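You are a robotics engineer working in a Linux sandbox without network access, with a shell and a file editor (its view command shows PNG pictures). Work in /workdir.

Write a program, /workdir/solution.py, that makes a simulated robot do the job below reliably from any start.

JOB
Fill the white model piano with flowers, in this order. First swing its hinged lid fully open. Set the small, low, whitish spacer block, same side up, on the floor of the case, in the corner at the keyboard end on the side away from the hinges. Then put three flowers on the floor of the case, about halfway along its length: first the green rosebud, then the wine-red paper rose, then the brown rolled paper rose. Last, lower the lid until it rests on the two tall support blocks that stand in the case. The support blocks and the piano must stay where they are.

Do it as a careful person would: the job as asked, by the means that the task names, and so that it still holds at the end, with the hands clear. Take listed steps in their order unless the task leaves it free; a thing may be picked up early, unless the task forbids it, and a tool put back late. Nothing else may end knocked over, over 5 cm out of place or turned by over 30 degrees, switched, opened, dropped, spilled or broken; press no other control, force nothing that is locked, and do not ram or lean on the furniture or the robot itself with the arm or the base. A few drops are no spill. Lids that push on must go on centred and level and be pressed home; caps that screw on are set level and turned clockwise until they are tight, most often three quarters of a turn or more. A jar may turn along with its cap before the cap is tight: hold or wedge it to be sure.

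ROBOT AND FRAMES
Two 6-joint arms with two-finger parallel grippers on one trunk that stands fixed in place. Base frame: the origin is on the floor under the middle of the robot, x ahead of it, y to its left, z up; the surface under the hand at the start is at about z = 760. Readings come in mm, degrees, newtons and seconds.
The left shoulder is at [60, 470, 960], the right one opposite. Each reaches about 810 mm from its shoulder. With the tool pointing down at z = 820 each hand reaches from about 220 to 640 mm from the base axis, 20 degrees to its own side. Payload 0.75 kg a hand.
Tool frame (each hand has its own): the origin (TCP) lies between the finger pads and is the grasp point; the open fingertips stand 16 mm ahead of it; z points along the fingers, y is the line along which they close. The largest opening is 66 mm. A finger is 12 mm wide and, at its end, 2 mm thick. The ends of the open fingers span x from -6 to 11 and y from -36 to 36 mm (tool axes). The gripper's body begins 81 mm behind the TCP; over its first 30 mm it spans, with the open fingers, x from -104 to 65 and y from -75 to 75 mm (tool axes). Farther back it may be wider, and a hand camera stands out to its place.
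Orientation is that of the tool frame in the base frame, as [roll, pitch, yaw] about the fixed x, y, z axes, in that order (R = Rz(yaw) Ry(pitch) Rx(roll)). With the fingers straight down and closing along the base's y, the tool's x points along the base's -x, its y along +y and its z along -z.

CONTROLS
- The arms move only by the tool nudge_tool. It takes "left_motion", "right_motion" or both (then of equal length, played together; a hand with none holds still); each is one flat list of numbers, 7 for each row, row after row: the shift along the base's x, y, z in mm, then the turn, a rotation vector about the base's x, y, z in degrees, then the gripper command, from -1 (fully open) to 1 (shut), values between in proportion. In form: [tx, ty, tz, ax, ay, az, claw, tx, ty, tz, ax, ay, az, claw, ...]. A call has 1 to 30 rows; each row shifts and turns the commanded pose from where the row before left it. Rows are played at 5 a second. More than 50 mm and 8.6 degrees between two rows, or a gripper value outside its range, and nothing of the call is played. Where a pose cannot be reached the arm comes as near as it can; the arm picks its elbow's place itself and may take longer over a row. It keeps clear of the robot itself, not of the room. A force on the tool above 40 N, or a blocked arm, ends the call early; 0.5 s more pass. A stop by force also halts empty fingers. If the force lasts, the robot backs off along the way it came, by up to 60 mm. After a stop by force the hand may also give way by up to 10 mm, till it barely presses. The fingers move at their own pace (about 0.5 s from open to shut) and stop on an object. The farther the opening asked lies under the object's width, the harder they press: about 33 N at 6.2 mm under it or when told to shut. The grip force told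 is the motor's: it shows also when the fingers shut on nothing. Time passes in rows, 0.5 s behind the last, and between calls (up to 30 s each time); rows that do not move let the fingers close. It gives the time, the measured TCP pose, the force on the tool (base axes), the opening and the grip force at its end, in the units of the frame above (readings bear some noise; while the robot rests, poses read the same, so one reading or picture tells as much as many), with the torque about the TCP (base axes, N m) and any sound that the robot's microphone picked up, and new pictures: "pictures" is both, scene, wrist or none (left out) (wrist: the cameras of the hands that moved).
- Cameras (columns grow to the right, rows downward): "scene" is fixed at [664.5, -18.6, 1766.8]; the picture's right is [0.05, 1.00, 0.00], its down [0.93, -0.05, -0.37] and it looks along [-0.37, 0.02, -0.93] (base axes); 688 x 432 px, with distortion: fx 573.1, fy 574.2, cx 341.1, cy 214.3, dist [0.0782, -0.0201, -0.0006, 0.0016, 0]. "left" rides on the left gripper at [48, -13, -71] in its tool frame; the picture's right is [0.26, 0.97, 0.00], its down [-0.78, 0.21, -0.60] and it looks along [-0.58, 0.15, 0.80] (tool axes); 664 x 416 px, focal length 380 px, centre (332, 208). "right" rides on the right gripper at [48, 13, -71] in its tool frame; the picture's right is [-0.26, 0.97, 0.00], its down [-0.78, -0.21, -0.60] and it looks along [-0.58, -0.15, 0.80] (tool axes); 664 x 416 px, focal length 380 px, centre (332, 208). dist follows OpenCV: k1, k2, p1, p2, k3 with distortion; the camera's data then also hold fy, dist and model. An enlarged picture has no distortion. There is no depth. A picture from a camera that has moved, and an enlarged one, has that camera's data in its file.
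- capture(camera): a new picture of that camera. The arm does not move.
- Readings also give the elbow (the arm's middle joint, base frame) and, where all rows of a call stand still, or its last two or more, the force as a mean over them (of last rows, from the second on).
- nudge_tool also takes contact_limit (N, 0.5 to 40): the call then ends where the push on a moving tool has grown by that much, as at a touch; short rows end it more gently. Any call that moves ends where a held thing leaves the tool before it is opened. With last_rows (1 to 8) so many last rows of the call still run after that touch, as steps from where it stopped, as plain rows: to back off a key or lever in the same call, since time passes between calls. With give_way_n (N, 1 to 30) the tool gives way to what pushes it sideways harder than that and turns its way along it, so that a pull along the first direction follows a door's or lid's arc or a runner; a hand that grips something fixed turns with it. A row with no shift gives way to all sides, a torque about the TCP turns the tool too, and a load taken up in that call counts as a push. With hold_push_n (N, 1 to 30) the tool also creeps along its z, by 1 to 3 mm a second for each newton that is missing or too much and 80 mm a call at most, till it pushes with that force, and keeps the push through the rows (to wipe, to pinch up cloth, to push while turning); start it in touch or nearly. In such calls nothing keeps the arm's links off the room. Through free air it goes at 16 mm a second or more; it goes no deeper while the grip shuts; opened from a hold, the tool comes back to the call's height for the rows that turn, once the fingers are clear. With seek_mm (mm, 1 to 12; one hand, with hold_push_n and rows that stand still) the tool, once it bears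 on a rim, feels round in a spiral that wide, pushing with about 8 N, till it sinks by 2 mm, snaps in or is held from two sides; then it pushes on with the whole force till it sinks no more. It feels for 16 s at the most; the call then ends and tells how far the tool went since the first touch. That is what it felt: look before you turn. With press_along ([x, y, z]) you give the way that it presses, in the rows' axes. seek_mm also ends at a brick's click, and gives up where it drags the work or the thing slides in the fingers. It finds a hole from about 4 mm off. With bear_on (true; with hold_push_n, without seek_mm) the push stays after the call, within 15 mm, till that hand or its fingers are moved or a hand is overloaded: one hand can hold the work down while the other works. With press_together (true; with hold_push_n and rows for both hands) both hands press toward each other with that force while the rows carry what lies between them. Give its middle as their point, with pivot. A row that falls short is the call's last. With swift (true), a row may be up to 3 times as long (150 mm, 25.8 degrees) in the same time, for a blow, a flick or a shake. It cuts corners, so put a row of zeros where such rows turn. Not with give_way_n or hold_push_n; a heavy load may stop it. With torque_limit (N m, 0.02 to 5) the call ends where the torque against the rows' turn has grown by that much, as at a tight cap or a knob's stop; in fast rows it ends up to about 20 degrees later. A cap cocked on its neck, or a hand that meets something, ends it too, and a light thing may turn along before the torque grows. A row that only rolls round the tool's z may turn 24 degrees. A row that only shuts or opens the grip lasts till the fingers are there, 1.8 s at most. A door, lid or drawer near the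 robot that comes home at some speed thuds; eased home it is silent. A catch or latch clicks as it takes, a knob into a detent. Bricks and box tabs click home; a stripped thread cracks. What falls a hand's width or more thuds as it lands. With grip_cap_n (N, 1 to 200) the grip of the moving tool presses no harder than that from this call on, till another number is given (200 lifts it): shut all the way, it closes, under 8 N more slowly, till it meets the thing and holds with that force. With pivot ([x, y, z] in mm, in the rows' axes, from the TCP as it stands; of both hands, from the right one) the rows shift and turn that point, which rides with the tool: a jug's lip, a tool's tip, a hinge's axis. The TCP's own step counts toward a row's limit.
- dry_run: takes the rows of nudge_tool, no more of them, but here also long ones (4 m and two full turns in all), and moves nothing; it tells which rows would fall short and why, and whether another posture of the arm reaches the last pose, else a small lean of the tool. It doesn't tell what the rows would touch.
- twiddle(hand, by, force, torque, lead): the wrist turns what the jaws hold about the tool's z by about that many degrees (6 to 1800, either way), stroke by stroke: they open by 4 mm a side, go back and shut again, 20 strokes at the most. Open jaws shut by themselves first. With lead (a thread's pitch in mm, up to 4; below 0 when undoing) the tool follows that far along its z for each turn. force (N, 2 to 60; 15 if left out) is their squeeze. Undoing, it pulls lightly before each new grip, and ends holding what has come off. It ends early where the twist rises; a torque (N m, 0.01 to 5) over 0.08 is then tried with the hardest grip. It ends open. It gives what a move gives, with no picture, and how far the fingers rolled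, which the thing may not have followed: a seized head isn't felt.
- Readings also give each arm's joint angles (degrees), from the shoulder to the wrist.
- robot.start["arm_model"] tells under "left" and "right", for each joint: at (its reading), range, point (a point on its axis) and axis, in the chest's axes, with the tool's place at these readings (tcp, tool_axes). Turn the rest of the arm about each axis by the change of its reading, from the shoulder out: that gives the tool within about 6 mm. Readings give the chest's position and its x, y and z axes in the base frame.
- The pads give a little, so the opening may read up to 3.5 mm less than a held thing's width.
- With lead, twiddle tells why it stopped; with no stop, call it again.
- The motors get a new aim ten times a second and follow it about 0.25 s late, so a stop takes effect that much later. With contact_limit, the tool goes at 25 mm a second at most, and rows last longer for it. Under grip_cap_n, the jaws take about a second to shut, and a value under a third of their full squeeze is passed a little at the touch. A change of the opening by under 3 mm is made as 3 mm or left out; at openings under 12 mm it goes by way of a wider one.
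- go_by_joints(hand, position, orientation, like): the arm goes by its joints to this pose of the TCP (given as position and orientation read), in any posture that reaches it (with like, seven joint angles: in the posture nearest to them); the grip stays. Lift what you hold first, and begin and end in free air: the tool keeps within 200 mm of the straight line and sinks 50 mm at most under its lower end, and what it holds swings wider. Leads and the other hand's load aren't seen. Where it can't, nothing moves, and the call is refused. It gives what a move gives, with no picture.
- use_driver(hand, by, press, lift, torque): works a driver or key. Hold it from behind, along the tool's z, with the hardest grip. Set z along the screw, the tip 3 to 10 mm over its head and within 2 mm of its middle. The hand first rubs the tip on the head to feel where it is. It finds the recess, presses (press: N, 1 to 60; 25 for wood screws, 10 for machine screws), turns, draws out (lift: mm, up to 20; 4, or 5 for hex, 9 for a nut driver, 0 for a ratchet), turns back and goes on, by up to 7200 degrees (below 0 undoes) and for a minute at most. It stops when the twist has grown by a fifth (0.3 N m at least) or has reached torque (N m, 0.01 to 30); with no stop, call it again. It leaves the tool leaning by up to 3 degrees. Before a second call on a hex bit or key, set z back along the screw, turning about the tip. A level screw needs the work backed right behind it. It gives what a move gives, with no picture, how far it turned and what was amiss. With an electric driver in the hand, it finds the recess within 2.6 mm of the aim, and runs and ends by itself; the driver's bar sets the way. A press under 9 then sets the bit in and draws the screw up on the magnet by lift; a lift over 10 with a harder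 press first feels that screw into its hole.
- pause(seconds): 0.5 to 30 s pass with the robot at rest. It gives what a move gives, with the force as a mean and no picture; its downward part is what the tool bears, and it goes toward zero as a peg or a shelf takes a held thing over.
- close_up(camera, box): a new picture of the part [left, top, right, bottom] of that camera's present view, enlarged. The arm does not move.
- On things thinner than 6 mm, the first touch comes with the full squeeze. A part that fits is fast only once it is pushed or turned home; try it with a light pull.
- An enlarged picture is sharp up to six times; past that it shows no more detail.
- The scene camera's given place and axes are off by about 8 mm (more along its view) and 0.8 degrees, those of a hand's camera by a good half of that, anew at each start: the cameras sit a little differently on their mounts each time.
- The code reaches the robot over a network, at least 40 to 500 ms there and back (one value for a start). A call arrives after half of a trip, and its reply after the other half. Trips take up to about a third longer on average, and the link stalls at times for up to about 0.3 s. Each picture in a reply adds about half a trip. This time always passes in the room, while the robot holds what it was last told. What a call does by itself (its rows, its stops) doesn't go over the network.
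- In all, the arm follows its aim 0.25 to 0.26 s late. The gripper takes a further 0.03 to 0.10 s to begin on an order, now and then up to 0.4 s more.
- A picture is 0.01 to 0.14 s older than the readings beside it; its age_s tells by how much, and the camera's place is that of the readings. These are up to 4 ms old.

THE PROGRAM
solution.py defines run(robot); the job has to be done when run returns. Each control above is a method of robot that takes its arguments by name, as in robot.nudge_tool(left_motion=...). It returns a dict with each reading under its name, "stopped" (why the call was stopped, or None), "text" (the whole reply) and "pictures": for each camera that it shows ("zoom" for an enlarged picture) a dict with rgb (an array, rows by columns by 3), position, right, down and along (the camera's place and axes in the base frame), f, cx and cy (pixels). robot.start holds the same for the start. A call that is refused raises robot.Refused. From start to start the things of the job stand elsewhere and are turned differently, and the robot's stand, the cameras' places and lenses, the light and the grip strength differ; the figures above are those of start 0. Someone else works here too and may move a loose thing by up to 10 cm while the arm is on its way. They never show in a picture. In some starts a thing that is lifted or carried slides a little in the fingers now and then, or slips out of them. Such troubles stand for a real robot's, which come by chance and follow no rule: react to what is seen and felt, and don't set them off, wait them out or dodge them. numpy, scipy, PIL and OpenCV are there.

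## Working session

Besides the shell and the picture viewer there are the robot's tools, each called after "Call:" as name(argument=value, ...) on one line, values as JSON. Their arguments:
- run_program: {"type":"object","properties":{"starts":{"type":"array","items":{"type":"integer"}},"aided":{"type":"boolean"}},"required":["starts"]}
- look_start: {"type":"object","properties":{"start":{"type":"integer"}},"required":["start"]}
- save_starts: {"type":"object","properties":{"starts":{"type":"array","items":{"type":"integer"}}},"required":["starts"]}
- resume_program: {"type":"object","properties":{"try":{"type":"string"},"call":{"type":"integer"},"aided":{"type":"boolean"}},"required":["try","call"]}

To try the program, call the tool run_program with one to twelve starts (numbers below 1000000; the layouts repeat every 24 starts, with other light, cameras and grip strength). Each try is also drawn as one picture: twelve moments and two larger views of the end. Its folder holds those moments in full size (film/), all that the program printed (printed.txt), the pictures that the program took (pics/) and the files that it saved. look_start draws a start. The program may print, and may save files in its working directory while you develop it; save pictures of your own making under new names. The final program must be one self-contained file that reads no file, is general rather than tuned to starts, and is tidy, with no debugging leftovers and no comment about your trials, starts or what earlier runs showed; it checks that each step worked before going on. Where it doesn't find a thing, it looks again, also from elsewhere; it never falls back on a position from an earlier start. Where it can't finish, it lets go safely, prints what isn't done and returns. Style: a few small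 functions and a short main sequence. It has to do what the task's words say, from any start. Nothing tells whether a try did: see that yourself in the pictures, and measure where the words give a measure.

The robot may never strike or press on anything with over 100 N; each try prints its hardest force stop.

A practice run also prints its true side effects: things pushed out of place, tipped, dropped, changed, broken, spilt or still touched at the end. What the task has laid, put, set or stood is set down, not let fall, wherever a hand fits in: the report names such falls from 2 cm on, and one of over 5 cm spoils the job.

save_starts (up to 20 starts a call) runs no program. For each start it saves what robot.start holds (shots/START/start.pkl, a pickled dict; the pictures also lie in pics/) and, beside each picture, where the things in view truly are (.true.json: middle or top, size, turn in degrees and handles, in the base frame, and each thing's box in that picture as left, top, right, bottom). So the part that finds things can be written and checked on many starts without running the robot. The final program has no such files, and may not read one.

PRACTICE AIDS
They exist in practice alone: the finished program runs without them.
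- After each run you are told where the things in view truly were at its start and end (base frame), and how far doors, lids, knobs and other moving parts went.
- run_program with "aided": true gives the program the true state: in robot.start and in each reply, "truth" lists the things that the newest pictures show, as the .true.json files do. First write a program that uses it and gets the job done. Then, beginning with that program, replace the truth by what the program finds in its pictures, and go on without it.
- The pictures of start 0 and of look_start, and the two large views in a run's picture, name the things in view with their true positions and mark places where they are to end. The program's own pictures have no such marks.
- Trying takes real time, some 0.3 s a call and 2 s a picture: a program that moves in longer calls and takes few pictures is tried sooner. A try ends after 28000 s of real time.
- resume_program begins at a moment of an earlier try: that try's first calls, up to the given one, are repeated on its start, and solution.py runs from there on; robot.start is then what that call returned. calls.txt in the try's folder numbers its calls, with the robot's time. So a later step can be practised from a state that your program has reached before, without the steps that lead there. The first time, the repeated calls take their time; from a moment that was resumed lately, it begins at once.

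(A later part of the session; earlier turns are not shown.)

```bash
cd /workdir && cat src/60_job.py
```

```text
# ---------------------------------------------------------------- the job

# What a hand holds: its kind, the hand's lean, and how far off the planned grasp it closed.
Load = namedtuple("Load", "kind lean offset")


class Job:
    """The robot with what it knows of the piano, the lid and the things."""

    def __init__(self, robot):
        self.robot, self.scene = robot, None
        self.main, self.helper = self.arms = Arm(robot, "right"), Arm(robot, "left")
        self.lid, self.things, self.views = LID_SHUT, {}, []

    # ------------------------------------------------------------ moving

    def obstacles(self, but=()):
        stand = np.mgrid[196:197, -400:400:12, 835:896:20].reshape(3, -1).T
        return np.vstack([piano_points(self.lid), self.scene.base_place + stand @ self.scene.base_axes.T,
                          *[thing_points(thing) for thing in self.things.values() if thing.kind not in but]])

    def travel(self, arm, pose):
        goal = arm.solve(*pose)
        if goal is None:
            raise Trouble(f"the {arm.side} arm cannot reach its goal")
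        self.views = []
        arm.follow(plan_route(arm, self.obstacles([arm.load.kind] if arm.load else ()), goal))

    def park(self, but=None):
        for arm in self.arms:
            if arm is not but and np.abs(arm.joints - arm.rest).max() > 0.1:
                self.travel(arm, arm.pose(arm.rest))

    def viewpoint(self, arm, spot, distance, twist=0):
        """A free pose from which the hand's camera shows the spot, or None."""
        yaw, points = np.degrees(np.arctan2(*(arm.shoulder - spot)[1::-1])) + twist, self.obstacles()
        for lean in (0, 15, 30, 45):
            pose = drawn_back((spot, hand_axes(yaw, lean)), distance)
            if arm.reaches(pose) and arm.clearance(points, arm.solve(*pose), WIDEST) > 25:
                return pose
        return None

    def use(self, arm):
        """Make way for this arm. The first time, look at the table from several poses,
        to learn the arm's errors and its camera's place."""
        self.park(but=arm)
        if arm.calibrated:
            return
        views, spot = [arm.first_view()], np.array((165, 30, 0) if arm is self.main else (-200, -100, 0))
        arm.learn(views[0], arm.first_joints)
        for distance, twist in ((200, 0), (160, -45), (130, 40), (230, 70), (220, -70), (110, 0)):
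            pose = self.viewpoint(arm, spot, distance, twist)
            if pose:
                self.travel(arm, pose)
                views.append(arm.look())
            if len(arm.sightings) >= 3 and arm.find_mount(views):
                arm.calibrated = True
                return
        raise Trouble(f"the {arm.side} hand does not find its own pose")

    # ------------------------------------------------------------ looking

    def survey(self):
        for arm in self.arms:
            arm.follow(swing(arm.joints, arm.rest))
        self.scene = Scene(self.robot)
        for arm in self.arms:
            arm.enter(self.scene)
        self.scene.level([arm.first_view() for arm in self.arms])
        self.helper, self.main = sorted(self.arms, key=lambda arm: arm.shoulder[0])
        self.views = list(self.scene.tiles)
        for kind in KINDS:
            self.look_for(kind, self.spots())

    def spots(self):
        """Feet so close together that a look round each covers the table and the open case."""
        table = at_height(np.mgrid[-390:271:60, -210:211:60].reshape(2, -1).T, 0)
        case = at_height(np.mgrid[-45:76:60, -60:121:60].reshape(2, -1).T, FLOOR)
        return [*table[self.scene.top.holds(table * 0.85)], *(case if self.lid > 60 else ())]

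    def match(self, view, kind, foot):
        """What is most like the thing near this foot: (likeness, Thing)."""
        def visible(points):
            over_ground = foot[2] > 0 or self.scene.top.holds(view.locate(view.project(points), 0))
            return in_sight(view, points, self.lid) & over_ground

        return (find_block if kind is SPACER else find_flower)(view, kind, foot, 32, visible)

    def scene_view(self, foot):
        """A close-up, taken since the arms last moved, with as much round the foot as the camera sees."""
        around = foot + at_height(45 * square_grid(1), 0)
        around = around[self.scene.whole.shows(around)]
        for view in self.views:
            if view.shows(around).all():
                return view
        self.views.append(self.scene.look_at(foot))
        return self.views[-1]

    def look_for(self, kind, feet, least=0.4):
        """Look for a thing round these feet with the scene camera, and note where it is."""
        likeness, thing = max((self.match(self.scene_view(foot), kind, foot) for foot in feet),
                              key=lambda pair: pair[0])
        if likeness > least:
            self.things[kind] = thing
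        return likeness > least

    def look_by_hand(self, kind):
        """Look for a thing with the hands' cameras, first where the scene camera cannot see."""
        last = self.things[kind].foot if kind in self.things else np.zeros(3)

        def effort(spot):
            hidden = 1 - in_sight(self.scene.whole, spot + at_height(20 * square_grid(1), 0), self.lid).mean()
            return np.linalg.norm(spot - last) - 200 * (0.2 < hidden)

        looked = []
        for spot in sorted(self.spots(), key=effort):
            arm = self.main if spot[0] > -60 or spot[2] else self.helper
            if all(np.linalg.norm(spot - other) > 70 for other in looked) and len(looked) < 12:
                pose = self.viewpoint(arm, spot, 130) or self.viewpoint(arm, spot, 200)
                if pose:
                    self.use(arm)
                    arm.opening = WIDEST
                    self.travel(arm, pose)
                    looked.append(spot)
                    view = arm.look()
                    likeness, thing = max((self.match(view, kind, foot) for foot in self.spots()
                                           if np.linalg.norm(foot - spot) < 140), key=lambda pair: pair[0])
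                    if likeness > 0.5:
                        self.things[kind] = thing
                        return True
        return False

    def find(self, kind):
        """Look where the things are now; for this one everywhere, if it is not where it was."""
        self.park()
        there = [thing.kind for thing in list(self.things.values()) if self.look_for(thing.kind, [thing.foot])]
        if not (kind in there or self.look_for(kind, self.spots()) or self.look_by_hand(kind)):
            raise Trouble(f"the {kind.name} was not found")
        return self.things[kind]

    # ------------------------------------------------------------ carrying

    def close_in(self, arm, kind, feet):
        """Bring the open hand before the thing and look at it from there. Returns the grasp."""
        for _ in range(3):
            thing = self.things[kind]
            grasp = plan_grasp(arm, self.obstacles([kind]), thing, feet)
            if not grasp:
                raise Trouble(f"the {arm.side} hand has no room to take the {kind.name}")
            arm.opening = grasp.opening
            self.travel(arm, drawn_back(grasp.pose, HOVER))
            view = arm.look()
            likeness, seen = self.match(view, kind, thing.foot)
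            if likeness < 0.35:
                break
            shift = seen.foot - thing.foot
            twist = (seen.yaw - thing.yaw + 45) % 90 - 45 if kind is SPACER else 0
            if np.linalg.norm(shift) < 8 and abs(twist) < 8:
                ray = (thing.foot - view.place) / np.linalg.norm(thing.foot - view.place)
                foot = thing.foot + at_height(shift - ray * (shift @ ray), 0)
                return grasp._replace(pose=holding(kind, foot, grasp.yaw + twist, grasp.lean))
            self.things[kind] = seen
        raise Trouble(f"the {kind.name} is not where it was")

    def take(self, arm, kind, feet):
        grasp = self.close_in(arm, kind, feet)
        arm.settle(drawn_back(grasp.pose, 28), 2.5)
        arm.slide(drawn_back(grasp.pose, 1), step=6)
        arm.settle(grasp.pose, 1.3)
        arm.grip(0, kind.squeeze)
        offset = (arm.pose()[0] - grasp.pose[0]) @ grasp.pose[1] * (1, 0, 1)
        arm.load = Load(kind, grasp.lean, offset)
        check_load(arm)
        arm.slide(raised(grasp.pose, HOVER if grasp.foot[2] else 20), step=7)
        check_load(arm)

    def set_down(self, arm, feet):
        kind, lean, offset = arm.load
        points = self.obstacles([kind])
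        release = best_release(arm, points, kind, feet, lean, arm.width + kind.parting)
        if not release or release.room < -4:
            raise Trouble(f"there is no room to set the {kind.name} down")
        axes = release.pose[1]
        pose = release.pose[0] + axes @ offset, axes
        for place in way_round(arm.pose()[0], pose[0]):
            if arm.reaches((place, axes)) and arm.clearance(points, arm.solve(place, axes), arm.width) > AMPLE:
                self.travel(arm, (place, axes))
                arm.look()
                check_load(arm)
        self.travel(arm, raised(pose, HOVER if release.foot[2] else 25))
        arm.settle(raised(pose, 30 if release.foot[2] else 15), 2)
        arm.slide(raised(pose, 6), step=6)
        arm.settle(raised(pose, 6), 1.5)
        arm.slide(pose, step=3)
        check_load(arm)
        arm.grip(arm.width + kind.parting)
        arm.load, self.things[kind] = None, Thing(kind, release.foot, release.yaw)
        arm.slide(raised(pose, HOVER), step=7)

    def bare_feet(self, near, but):
        """Free places on the table, the nearest first."""
        feet, points = at_height(np.mgrid[-300:260:10, -200:150:5].reshape(2, -1).T, 0), self.obstacles([but])
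        feet = feet[(self.scene.top.bare_round(feet) > 24) & ~inside(CASE, feet)]
        for foot in sorted(feet, key=lambda foot: np.linalg.norm(foot - near)):
            apart = [np.linalg.norm(thing.foot - foot) for thing in self.things.values() if thing.kind is not but]
            if room_beside(points, foot) > 29 and min(apart, default=99) > 55:
                yield foot

    def at_hand(self, thing):
        """Whether the scene camera will show the thing, and the main hand have room for it."""
        points = np.vstack([self.obstacles(KINDS[:KINDS.index(thing.kind) + 1]), piano_points(LID_OPEN)])
        grasps = [best_grasp(self.main, points, thing, lean, 20) for lean in (25, -25)]
        return (any(grasp and grasp.room > 1.5 * AMPLE for grasp in grasps)
                and in_sight(self.scene.whole, thing.foot + at_height(12 * square_grid(1), 8), LID_SHUT).all())

    def bring_near(self, kind):
        """Have the helping hand set a thing down on the table where the main hand reaches it."""
        arm, thing = self.helper, self.things[kind]
        self.use(arm)
        points = self.obstacles([kind])
        feet = (foot for foot in self.bare_feet(thing.foot, kind)
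                if foot[0] > 0 and np.linalg.norm(foot - arm.shoulder) < 730 and self.at_hand(thing._replace(foot=foot)))
        for foot in islice(feet, 0, 60, 3):
            if plan_grasp(arm, points, thing, [foot], room=5):
                self.take(arm, kind, [foot])
                self.set_down(arm, [foot])
                return
        raise Trouble(f"no hand reaches the {kind.name}")

    def gather(self):
        """While the lid is still down and out of the way, fetch what lies behind the piano."""
        for kind in KINDS:
            if self.find(kind).foot[0] < -10:
                self.bring_near(kind)

    def put(self, kind):
        thing, feet = self.find(kind), goal_feet(kind)
        if not plan_grasp(self.main, self.obstacles([kind]), thing, feet):
            if in_place(thing):
                return
            self.bring_near(kind)
            self.find(kind)
        self.use(self.main)
        self.take(self.main, kind, feet)
        self.set_down(self.main, feet)
        if not in_place(self.find(kind)):
            raise Trouble(f"the {kind.name} is not in its place")

    # ------------------------------------------------------------ the lid

    def swing_lid(self, goal):
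        arm = self.main
        self.use(arm)
        poses, expected = lid_poses(arm), self.lid
        arm.grip(LID_JAWS)
        self.travel(arm, drawn_back(poses(expected, 6, 25), 25))
        arm.slide(poses(expected, 6, 25))
        self.see_lid(arm.look(), expected, 5)
        arm.settle(poses(expected, 6, 25), 2.5)
        arm.slide(poses(expected, 6), step=7)
        self.guide_lid(expected, goal)

    def guide_lid(self, start, goal):
        """With the lid between the fingers, ease it to the goal, leave it there and check it."""
        arm, poses = self.main, lid_poses(self.main)
        end = min(goal, LID_OPEN - 1)
        pause = start + 0.75 * (end - start)
        arm.slide(*[poses(angle) for angle in np.linspace(start, pause, 28)])
        arm.look()
        arm.slide(*[poses(end + (pause - end) * rest ** 2) for rest in np.linspace(1, 0, 22)[1:]])
        arm.slide(poses(goal, 6), step=1)
        arm.slide(poses(goal, 6, 25), step=5)
        view = arm.look()
        arm.slide(drawn_back(poses(goal, 6, 25), 25))
        self.see_lid(view, goal, 2.5)

    def see_lid(self, view, expected, within):
        angle = lid_angle_in(view, expected)
        self.lid = expected if abs(angle - expected) <= within else float(np.clip(angle, LID_SHUT, LID_OPEN))
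        if self.lid != expected:
            raise Trouble(f"the lid stands at {angle:.0f} degrees, not at {expected:.0f}")

    # ------------------------------------------------------------ troubles

    def free_hands(self):
        """After a trouble: lower the lid or set down what is held, and lift the open hands away."""
        for arm in self.arms if self.scene else ():
            place, axes = arm.pose()
            if arm.load and holds(arm):
                self.set_down(arm, list(islice(self.bare_feet(at_height(place, 0), arm.load.kind), 0, 200, 20)))
            elif arm.opening == LID_JAWS and np.linalg.norm((place - HINGE)[::2]) < LID_WIDTH - 10:
                poses = lid_poses(arm)
                self.guide_lid(best((-np.linalg.norm(poses(angle)[0] - place), angle)
                                    for angle in np.arange(LID_SHUT, LID_OPEN)), LID_SHUT)
            elif place[2] < 150:
                if arm.load:
                    level = FLOOR if inside(CASE, place) else 0
                    self.things[arm.load.kind] = Thing(arm.load.kind, at_height(place, level), 0)
                    arm.grip(arm.width + 12)
                arm.load = None
                arm.slide(drawn_back((place, axes), 30))

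    def attempt(self, step, tries=6):
        """Do a step, and again after each trouble. Returns whether it worked."""
        for action in [step] + [self.free_hands, step] * (tries - 1):
            try:
                action()
                if action is step:
                    return True
            except (Trouble, self.robot.Refused) as trouble:
                print("Trouble:", trouble)
        return False


def holds(arm):
    length, width, height = arm.load.kind.size
    return 0.5 * width < arm.width < length + 4


def check_load(arm):
    if not holds(arm):
        raise Trouble(f"the {arm.load.kind.name} is not in the {arm.side} hand")


def run(robot):
    job = Job(robot)
    steps = [("find the piano", job.survey),
             ("bring the things within reach", job.gather),
             ("open the lid", partial(job.swing_lid, LID_OPEN)),
             *[(f"set the {kind.name} in the case", partial(job.put, kind)) for kind in KINDS],
             ("lower the lid", partial(job.swing_lid, LID_SHUT))]
    while steps and job.attempt(steps[0][1]):
        steps.pop(0)
    if steps:
        job.attempt(job.free_hands, 2)
        print("Not done:", "; ".join(name for name, _ in steps))
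    if job.scene:
        job.attempt(job.park, 2)
```

```bash
cd /workdir && cat src/30_arm.py src/40_plan.py
```

```text
# ---------------------------------------------------------------- arms

def forward(q):
    """The hand's pose, seen from the shoulder, at these joint angles."""
    forearm = about_z(q[0]) @ about_y(q[1] + q[2])
    wrist = UPPER_ARM * about_z(q[0]) @ about_y(q[1] + KINK)[:, 2] + FOREARM * forearm[:, 2]
    axes = forearm @ about_z(q[3]) @ about_y(q[4]) @ about_z(q[5])
    return wrist + axes @ TIP_FROM_WRIST, axes


def inverse(place, axes):
    """The joint angles for a pose seen from the shoulder; a straight arm if it is too far."""
    wrist = place - axes @ TIP_FROM_WRIST
    bend = np.arccos(np.clip((wrist @ wrist - UPPER_ARM ** 2 - FOREARM ** 2)
                             / (2 * UPPER_ARM * FOREARM), -1, 1))
    waist = np.arctan2(wrist[1], wrist[0])
    upper = (np.arctan2(np.hypot(*wrist[:2]), wrist[2])
             - np.arctan2(FOREARM * np.sin(bend), UPPER_ARM + FOREARM * np.cos(bend)))
    rest = (about_z(waist) @ about_y(upper + bend)).T @ axes
    return np.array([waist, upper - KINK, bend + KINK, np.arctan2(rest[1, 2], rest[0, 2]),
                     np.arccos(np.clip(rest[2, 2], -1, 1)), np.arctan2(rest[2, 1], -rest[2, 0])])


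def sag(q):
    """How far the arm's weight pulls its joints past their command."""
    forearm = FOREARM * np.sin(q[1] + q[2])
    reach = UPPER_ARM * np.sin(q[1] + KINK) + forearm
    return np.radians([0, 2.7 * reach, 1.5 * forearm, 0, 0, 0]) / 1000


def swing(start, end):
    """A path on which all joints turn evenly."""
    poses = [forward(q) for q in np.linspace(start, end, 9)]
    rows = max(max(np.linalg.norm(b[0] - a[0]) / 35, np.linalg.norm(turn_vector(b[1] @ a[1].T)) / 0.125)
               for a, b in zip(poses, poses[1:]))
    return list(np.linspace(start, end, int(8 * rows) + 2)[1:])


def fingertip_pixels(views):
    """The inner corners of the open fingertips: the fingers alone are dark in every view."""
    grey = np.max([cv2.cvtColor(view.rgb, cv2.COLOR_RGB2GRAY) for view in views], axis=0)
    grey = cv2.resize(blur(grey, 0.7), None, fx=4, fy=4, interpolation=cv2.INTER_CUBIC)
    dark = (grey < 0.55 * np.median(grey[:len(grey) // 3])).astype(np.uint8)
    outlines = cv2.findContours(dark, cv2.RETR_EXTERNAL, cv2.CHAIN_APPROX_NONE)[0]
    fingers = sorted((o[:, 0] for o in sorted(outlines, key=cv2.contourArea)[-2:]),
                     key=lambda o: o[:, 0].mean())
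    corners = [o[np.argmax(o @ (inward, -1))] for o, inward in zip(fingers, (0.8, -0.8))]
    return (np.array(corners) + 0.5) / 4 - 0.5


class Arm:
    """One arm, with a model of how its true pose differs from its readings."""

    # Spread of: joint offsets, the shoulder's shift and turn, the camera's shift and turn.
    DOUBT = np.r_[[0.05] * 6, [12] * 3, [0.008] * 3, [1.0] * 3, [0.008] * 3]

    def __init__(self, robot, side):
        self.robot, self.side = robot, side
        self.shoulder_in_base = np.add(robot.start["chest position"],
                                       robot.start["arm_model"][side]["point"][1])
        self.shoulder, self.axes, self.scene = self.shoulder_in_base, np.eye(3), None
        self.errors, self.sightings = np.zeros(len(self.DOUBT)), []
        self.read(robot.start)
        self.first_joints = self.aim = self.joints
        self.opening, self.load, self.calibrated = WIDEST, None, False
        camera, (place, axes) = View(robot.start["pictures"][side]), self.pose()
        self.mount, self.mount_axes = (camera.place - place) @ axes, camera.axes @ axes
        self.rest = inverse(np.array([300, -0.06 * self.shoulder[1], 140]), hand_axes(180))

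    def read(self, reply):
        axes = Rotation.from_euler("xyz", reply[self.side + "_orientation"], degrees=True).as_matrix()
        tip = reply[self.side + "_position"] + axes @ TIP_FROM_TCP
        self.joints = inverse(tip - self.shoulder_in_base, axes)
        self.width = reply[self.side + "_width"]

    def enter(self, scene):
        """From now on, work in the piano's frame."""
        self.shoulder = scene.base_place + scene.base_axes @ self.shoulder_in_base
        self.axes, self.scene = scene.base_axes, scene

    def pose(self, joints=None, errors=None):
        e = self.errors if errors is None else errors
        place, axes = forward((self.joints if joints is None else joints) + e[:6])
        base = self.axes @ turn(e[9:12])
        return self.shoulder + e[6:9] + base @ place, base @ axes

    def solve(self, place, axes, spare=0.0):
        """The joint readings that give this pose, or None if it is out of reach."""
        e = self.errors
        base = self.axes @ turn(e[9:12])
        joints = inverse((place - self.shoulder - e[6:9]) @ base, base.T @ axes) - e[:6]
        return joints if ((JOINT_LOW + spare < joints) & (joints < JOINT_HIGH - spare)).all() else None

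    def reaches(self, *poses):
        return all(self.solve(*pose, spare=0.07) is not None for pose in poses)

    def clearance(self, points, joints, opening):
        """The least distance from the hand and forearm to the points or the table."""
        place, axes = self.pose(joints)
        x, y, back = ((points - place) @ axes).T
        y, back = np.abs(y), -back
        gaps = [np.max([opening / 2 - y, (y - opening / 2 - 2 - np.minimum(0.45 * back, 25)) * 0.91, -back,
                        (x - 5 - 0.3 * back) * 0.95, (-x - 5 - 0.38 * back) * 0.93, back - 90], 0).min()]
        for x0, x1, half, near, far in HAND_BOXES:
            gaps.append(np.max([x0 - x, x - x1, y - half, near - back, back - far], 0).min())
            gaps.append(place[2] + min(x0 * axes[2, 0], x1 * axes[2, 0])
                        - half * abs(axes[2, 1]) - near * axes[2, 2])
        forearm = self.axes @ about_z(joints[0]) @ about_y(joints[1] + joints[2])[:, 2]
        offsets = points - place + axes @ TIP_FROM_WRIST
        offsets -= np.clip(offsets @ forearm, -FOREARM, 0)[:, None] * forearm
        return min(*gaps, np.linalg.norm(offsets, axis=1).min() - 45)

    def camera(self, joints, errors):
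        place, axes = self.pose(joints, errors)
        return (place + axes @ (self.mount + errors[12:15]),
                self.mount_axes @ (axes @ turn(errors[15:18])).T)

    def first_view(self):
        return View(self.robot.start["pictures"][self.side],
                    *self.camera(self.first_joints, self.errors))

    def learn(self, view, joints):
        """Find the view's true pose on the table's map and refit the arm's errors."""
        if not self.scene.table.register(view, (0,) if self.sightings else (0, -4, 4, -8, 8)):
            return False
        self.sightings.append((joints, view.place, view.axes))
        self.refit()
        return True

    def refit(self):
        def misfit(errors):
            parts = [errors / self.DOUBT]
            for age, (q, true_place, true_axes) in enumerate(self.sightings[:-25:-1]):
                place, axes = self.camera(q, errors)
                skew = axes.T @ true_axes
                twist = (skew - skew.T)[(2, 0, 1), (1, 2, 0)] / 2
                parts.append(np.r_[place - true_place, 300 * twist] * (2.5 if age == 0 else 1.2))
            return np.concatenate(parts)

        self.errors = least_squares(misfit, self.errors, x_scale=self.DOUBT, loss="soft_l1",
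                                    f_scale=3, max_nfev=15).x

    def look(self):
        """A picture from the hand's camera, with its true pose."""
        reply = self.robot.nudge_tool(**{self.side + "_motion": [0] * 6 + [self.claw()]},
                                      pictures="wrist")
        self.read(reply)
        view = View(reply["pictures"][self.side], *self.camera(self.joints, self.errors))
        self.learn(view, self.joints)
        return view

    def find_mount(self, views):
        """Measure where the camera sits from where it shows the open fingertips."""
        rays = at_height(fingertip_pixels(views), 1) @ np.linalg.inv(views[0].lens).T @ self.mount_axes
        across = [np.eye(3) - np.outer(ray, ray) / (ray @ ray) for ray in rays]
        corners = [(5, -self.width / 2, 0), (5, self.width / 2, 0)]
        mount, misfit = np.linalg.lstsq(np.vstack(across), np.concatenate(
            [a @ corner for a, corner in zip(across, corners)]), rcond=None)[:2]
        if misfit.sum() > 2 or np.linalg.norm(mount - self.mount) > 25:
            return False
        self.mount = mount
        self.refit()
        return True

    def claw(self):
        return float(1 - 2 * np.clip(self.opening, 0, WIDEST) / WIDEST)

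    def send(self, rows, **options):
        for first in range(0, len(rows), 30):
            motion = [float(v) for row in rows[first:first + 30] for v in (*row, self.claw())]
            reply = self.robot.nudge_tool(**{self.side + "_motion": motion}, **options)
            self.read(reply)
            if reply["stopped"]:
                self.aim = self.joints
                raise Trouble(f"the {self.side} arm was stopped: {reply['stopped']}")

    def grip(self, opening, force=200):
        self.opening = opening
        self.send(np.zeros((2 if opening else 5, 6)), grip_cap_n=force)

    def follow(self, path):
        """Go through these joint readings. The command runs ahead of each moving joint
        by its friction, and comes back at the end so that the arm does not creep on."""
        path = np.array([self.joints, *path])
        ways = list(accumulate(np.diff(path, axis=0) / 0.002, lambda a, b: np.clip(a + b, -1, 1), initial=0))
        aims = list(path[1:] + JOINT_SLACK * ways[1:])
        poses = [forward(q - sag(q)) for q in [self.aim, *aims, *aims[-1:] * 3, path[-1]]]
        rows = []
        for (p0, axes0), (p1, axes1) in zip(poses, poses[1:]):
            row = np.r_[p1 - p0 - (axes1 - axes0) @ TIP_FROM_TCP,
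                        np.degrees(turn_vector(axes1 @ axes0.T))]
            parts = int(max(np.linalg.norm(row[:3]) / 49, np.linalg.norm(row[3:]) / 8.5)) + 1
            rows += [row / parts] * parts
        self.send(rows)
        slid = (np.abs(ways[-1]) == 1) & ((self.joints - path[0]) * ways[-1] > 0.001)
        self.aim = np.where(slid, self.joints, path[-1])

    def slide(self, *poses, step=10.0):
        """Go in straight lines through these poses."""
        path = []
        for (p0, axes0), (p1, axes1) in zip((self.pose(), *poses), poses):
            spin = turn_vector(axes1 @ axes0.T)
            for t in np.linspace(0, 1, int(np.linalg.norm(p1 - p0) / step) + 2)[1:]:
                path.append(self.solve(p0 + t * (p1 - p0), turn(t * spin) @ axes0))
        if any(joints is None for joints in path):
            raise Trouble(f"the {self.side} arm cannot reach its goal")
        self.follow(path)

    def settle(self, pose, within):
        """Correct the hand's pose: roughly with the whole arm, which moves in jerks, then with the wrist alone."""
        for _ in range(5):
            place, axes = self.pose()
            x, y, depth = (pose[0] - place) @ axes
            if abs(depth) > within + 1.5 or np.hypot(x, y) > 7:
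                self.slide(pose)
            elif np.hypot(x, y) > within:
                swivelled = axes @ turn(np.array([-y, x, 0]) / TIP_FROM_WRIST[2])
                self.slide((place + (swivelled - axes) @ TIP_FROM_WRIST, swivelled))
        if np.linalg.norm(self.pose()[0] - pose[0]) > 9:
            raise Trouble(f"the {self.side} hand does not get to its goal")


# ---------------------------------------------------------------- planning

# A way to hold a thing at a foot: the hand's yaw, lean and opening, its pose and the room round it.
Hold = namedtuple("Hold", "foot yaw lean opening pose room")


def best(options):
    """Of (merit, option) pairs, the option with the most merit; None if there is none."""
    return max(options, key=lambda pair: pair[0], default=(0, None))[1]


def raised(pose, height):
    return pose[0] + height * UP, pose[1]


def drawn_back(pose, distance):
    return pose[0] - distance * pose[1][:, 2], pose[1]


def holding(kind, foot, yaw, lean):
    """The hand's pose when it holds a thing that stands at this foot."""
    axes, middle = hand_axes(yaw, lean), kind.size[2] / 2
    tips = 3.5 + 0.22 * middle + 3 * abs(np.sin(np.radians(lean)))
    return foot + middle * UP + axes[:, 2] * (middle - tips) / -axes[2, 2], axes


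def room_beside(points, foot):
    around = points[(points[:, 2] > foot[2]) & (points[:, 2] < foot[2] + RIM)]
    return np.linalg.norm((around - foot)[:, :2], axis=1).min()


def goal_feet(kind):
    steps = sorted(4 * square_grid(1).reshape(-1, 2), key=np.linalg.norm)
    return at_height(np.add(kind.goal, steps), FLOOR)


def best_grasp(arm, points, thing, lean, straddle):
    """The best way to take a thing with this lean, the fingers wider than it by straddle; or None."""
    (length, width, _), options = thing.kind.size, []
    for twist in range(0, 360, 90 if thing.kind is SPACER else 15):
        pose = holding(thing.kind, thing.foot, thing.yaw + twist, lean)
        if arm.reaches(pose, drawn_back(pose, HOVER), raised(pose, 20)):
            joints = arm.solve(*pose)
            opening = width + (length - width) * np.sin(np.radians(twist)) ** 2 + straddle
            sides = thing.foot + np.outer((-35, 35), pose[1][:, 1])
            bare = thing.foot[2] > 0 or arm.scene.top.holds(sides).all()
            room = min(arm.clearance(points, joints, opening), 2 * AMPLE if bare else AMPLE / 2)
            if thing.kind is RED:
                room /= 1 + ((opening - straddle - width) / 2.5) ** 2
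            options.append((room - 0.5 * opening * (room > 3) + 40 * (room > 3) - 0.5 * abs(joints[5]),
                            Hold(thing.foot, thing.yaw + twist, lean, opening, pose, room)))
    return best(options)


def best_release(arm, points, kind, feet, lean, opening):
    """The roomiest way to set a thing down at one of these feet, the first if it can; or None."""
    merit, choice = -np.inf, None
    for foot in feet:
        beside = min(room_beside(points, foot) - kind.size[0] / 2 + 2, AMPLE)
        detour = 0.15 * np.linalg.norm(foot - feet[0])
        square = kind is SPACER and foot[2] == FLOOR
        for yaw in (0, 5, -5) if square else sorted(range(-180, 180, 15), key=abs):
            pose = holding(kind, foot, yaw, lean)
            if beside - detour > merit and arm.reaches(pose, raised(pose, HOVER)):
                room = min(beside, arm.clearance(points, arm.solve(*pose), opening))
                if room - detour > merit:
                    merit, choice = room - detour, Hold(foot, yaw, lean, opening, pose, room)
    return choice


def plan_grasp(arm, points, thing, feet, room=-2):
    """The grasp from which the arm can best set the thing down upright at one of the feet; or None."""
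    for straddle, least in ((20, 3), (10, -1)):
        options = []
        for lean in range(-35, 50, 5):
            grasp = best_grasp(arm, points, thing, lean, straddle)
            if grasp and grasp.room > least:
                release = best_release(arm, points, thing.kind, feet[:5], lean, grasp.opening - straddle + 7)
                if release and release.room > room:
                    merit = np.log(grasp.room + 2) + 1.5 * np.log(release.room + 3) - (lean / 45) ** 2
                    options.append((merit, grasp))
        if options:
            return best(options)
    return None


def plan_route(arm, points, goal):
    """A path to the goal's joint angles on which the hand and its load stay clear."""
    def room(joints):
        load = np.linalg.norm(points - arm.pose(joints)[0], axis=1).min() - 20 if arm.load else np.inf
        return min(arm.clearance(points, joints, max(arm.opening, arm.width)), load)

    def clear(joints, margin):
        place = arm.pose(joints)[0]
        needed = min(margin, *(gap - 3 + 0.1 * np.linalg.norm(place - end) for end, gap in ends))
        return room(joints) > needed and place[2] > min(30, *(end[2] - 5 for end, _ in ends))

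    def detours(joints):
        place, axes = arm.pose(joints)
        homeward = at_height(arm.shoulder - place, 0) / np.linalg.norm(arm.shoulder - place)
        stops = [arm.solve(at_height(place, z) + back * homeward, axes)
                 for z in (65, 115, 165, 215, 290) if z > place[2] - 25 for back in (0, z / 2)]
        return [joints] + [stop for stop in stops if stop is not None]

    def length(stops):
        return (np.abs(np.diff(stops, axis=0)) * (6, 6, 4, 2, 2, 1)).sum()

    ends = [(arm.pose(joints)[0], room(joints)) for joints in (arm.joints, goal)]
    routes = sorted(((arm.joints, a, b, goal) for a in detours(arm.joints) for b in detours(goal)), key=length)
    for margin, extra in ((22, ()), (12, ()), (6, ()), (6, (arm.rest,)), (2, ())):
        for route in routes:
            stops = (*route[:2], *extra, *route[2:])
            path = [q for a, b in zip(stops, stops[1:]) if a is not b for q in swing(a, b)]
            if all(clear(q, margin) for q in path):
                return path
    raise Trouble(f"the {arm.side} arm has no clear way")


def round_lid(top_tilt, angle, gap=0.0, out=0.0):
    """The pose in which the open fingers have the lid's edge between them: one fingertip
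    lies by gap under the lid, and out draws the hand off along the lid."""
    tilt = np.interp(angle, (LID_SHUT, LID_OPEN), (LID_TILT, top_tilt))
    slant = np.radians(90 - tilt - angle)
    radius = LID_WIDTH - 13 + LID_JAWS * min(0, np.sin(slant))
    under = gap + 13 * max(0, np.tan(slant - 0.11))
    middle = (radius + out - LID_JAWS / 2 * np.sin(slant), -64, LID_JAWS / 2 * np.cos(slant) - under)
    return HINGE + lid_axes(angle) @ middle, hand_axes(-90, 0, -tilt)


def lid_poses(arm):
    """round_lid with the least tilt at which the arm reaches the open lid."""
    for tilt in range(LID_TILT, 64, 2):
        poses = partial(round_lid, tilt)
        if arm.reaches(poses(LID_OPEN), poses(LID_OPEN, 6, 25), drawn_back(poses(LID_OPEN, 6, 25), 25)):
            return poses
    raise Trouble("the lid is out of reach")


def way_round(start, end):
    """Stops that keep a load over the table, not over the piano, for as long as can be."""
    if start[2] > FLOOR:
        return []
    if end[2] > FLOOR:
        return [np.array([110, 0 if end[0] < 20 else end[1], end[2] + HOVER])]
    return [np.array([x, -150, end[2] + 20]) for x in (-135, -50, 35, 115) if start[0] - 30 < x < end[0] - 30]
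```

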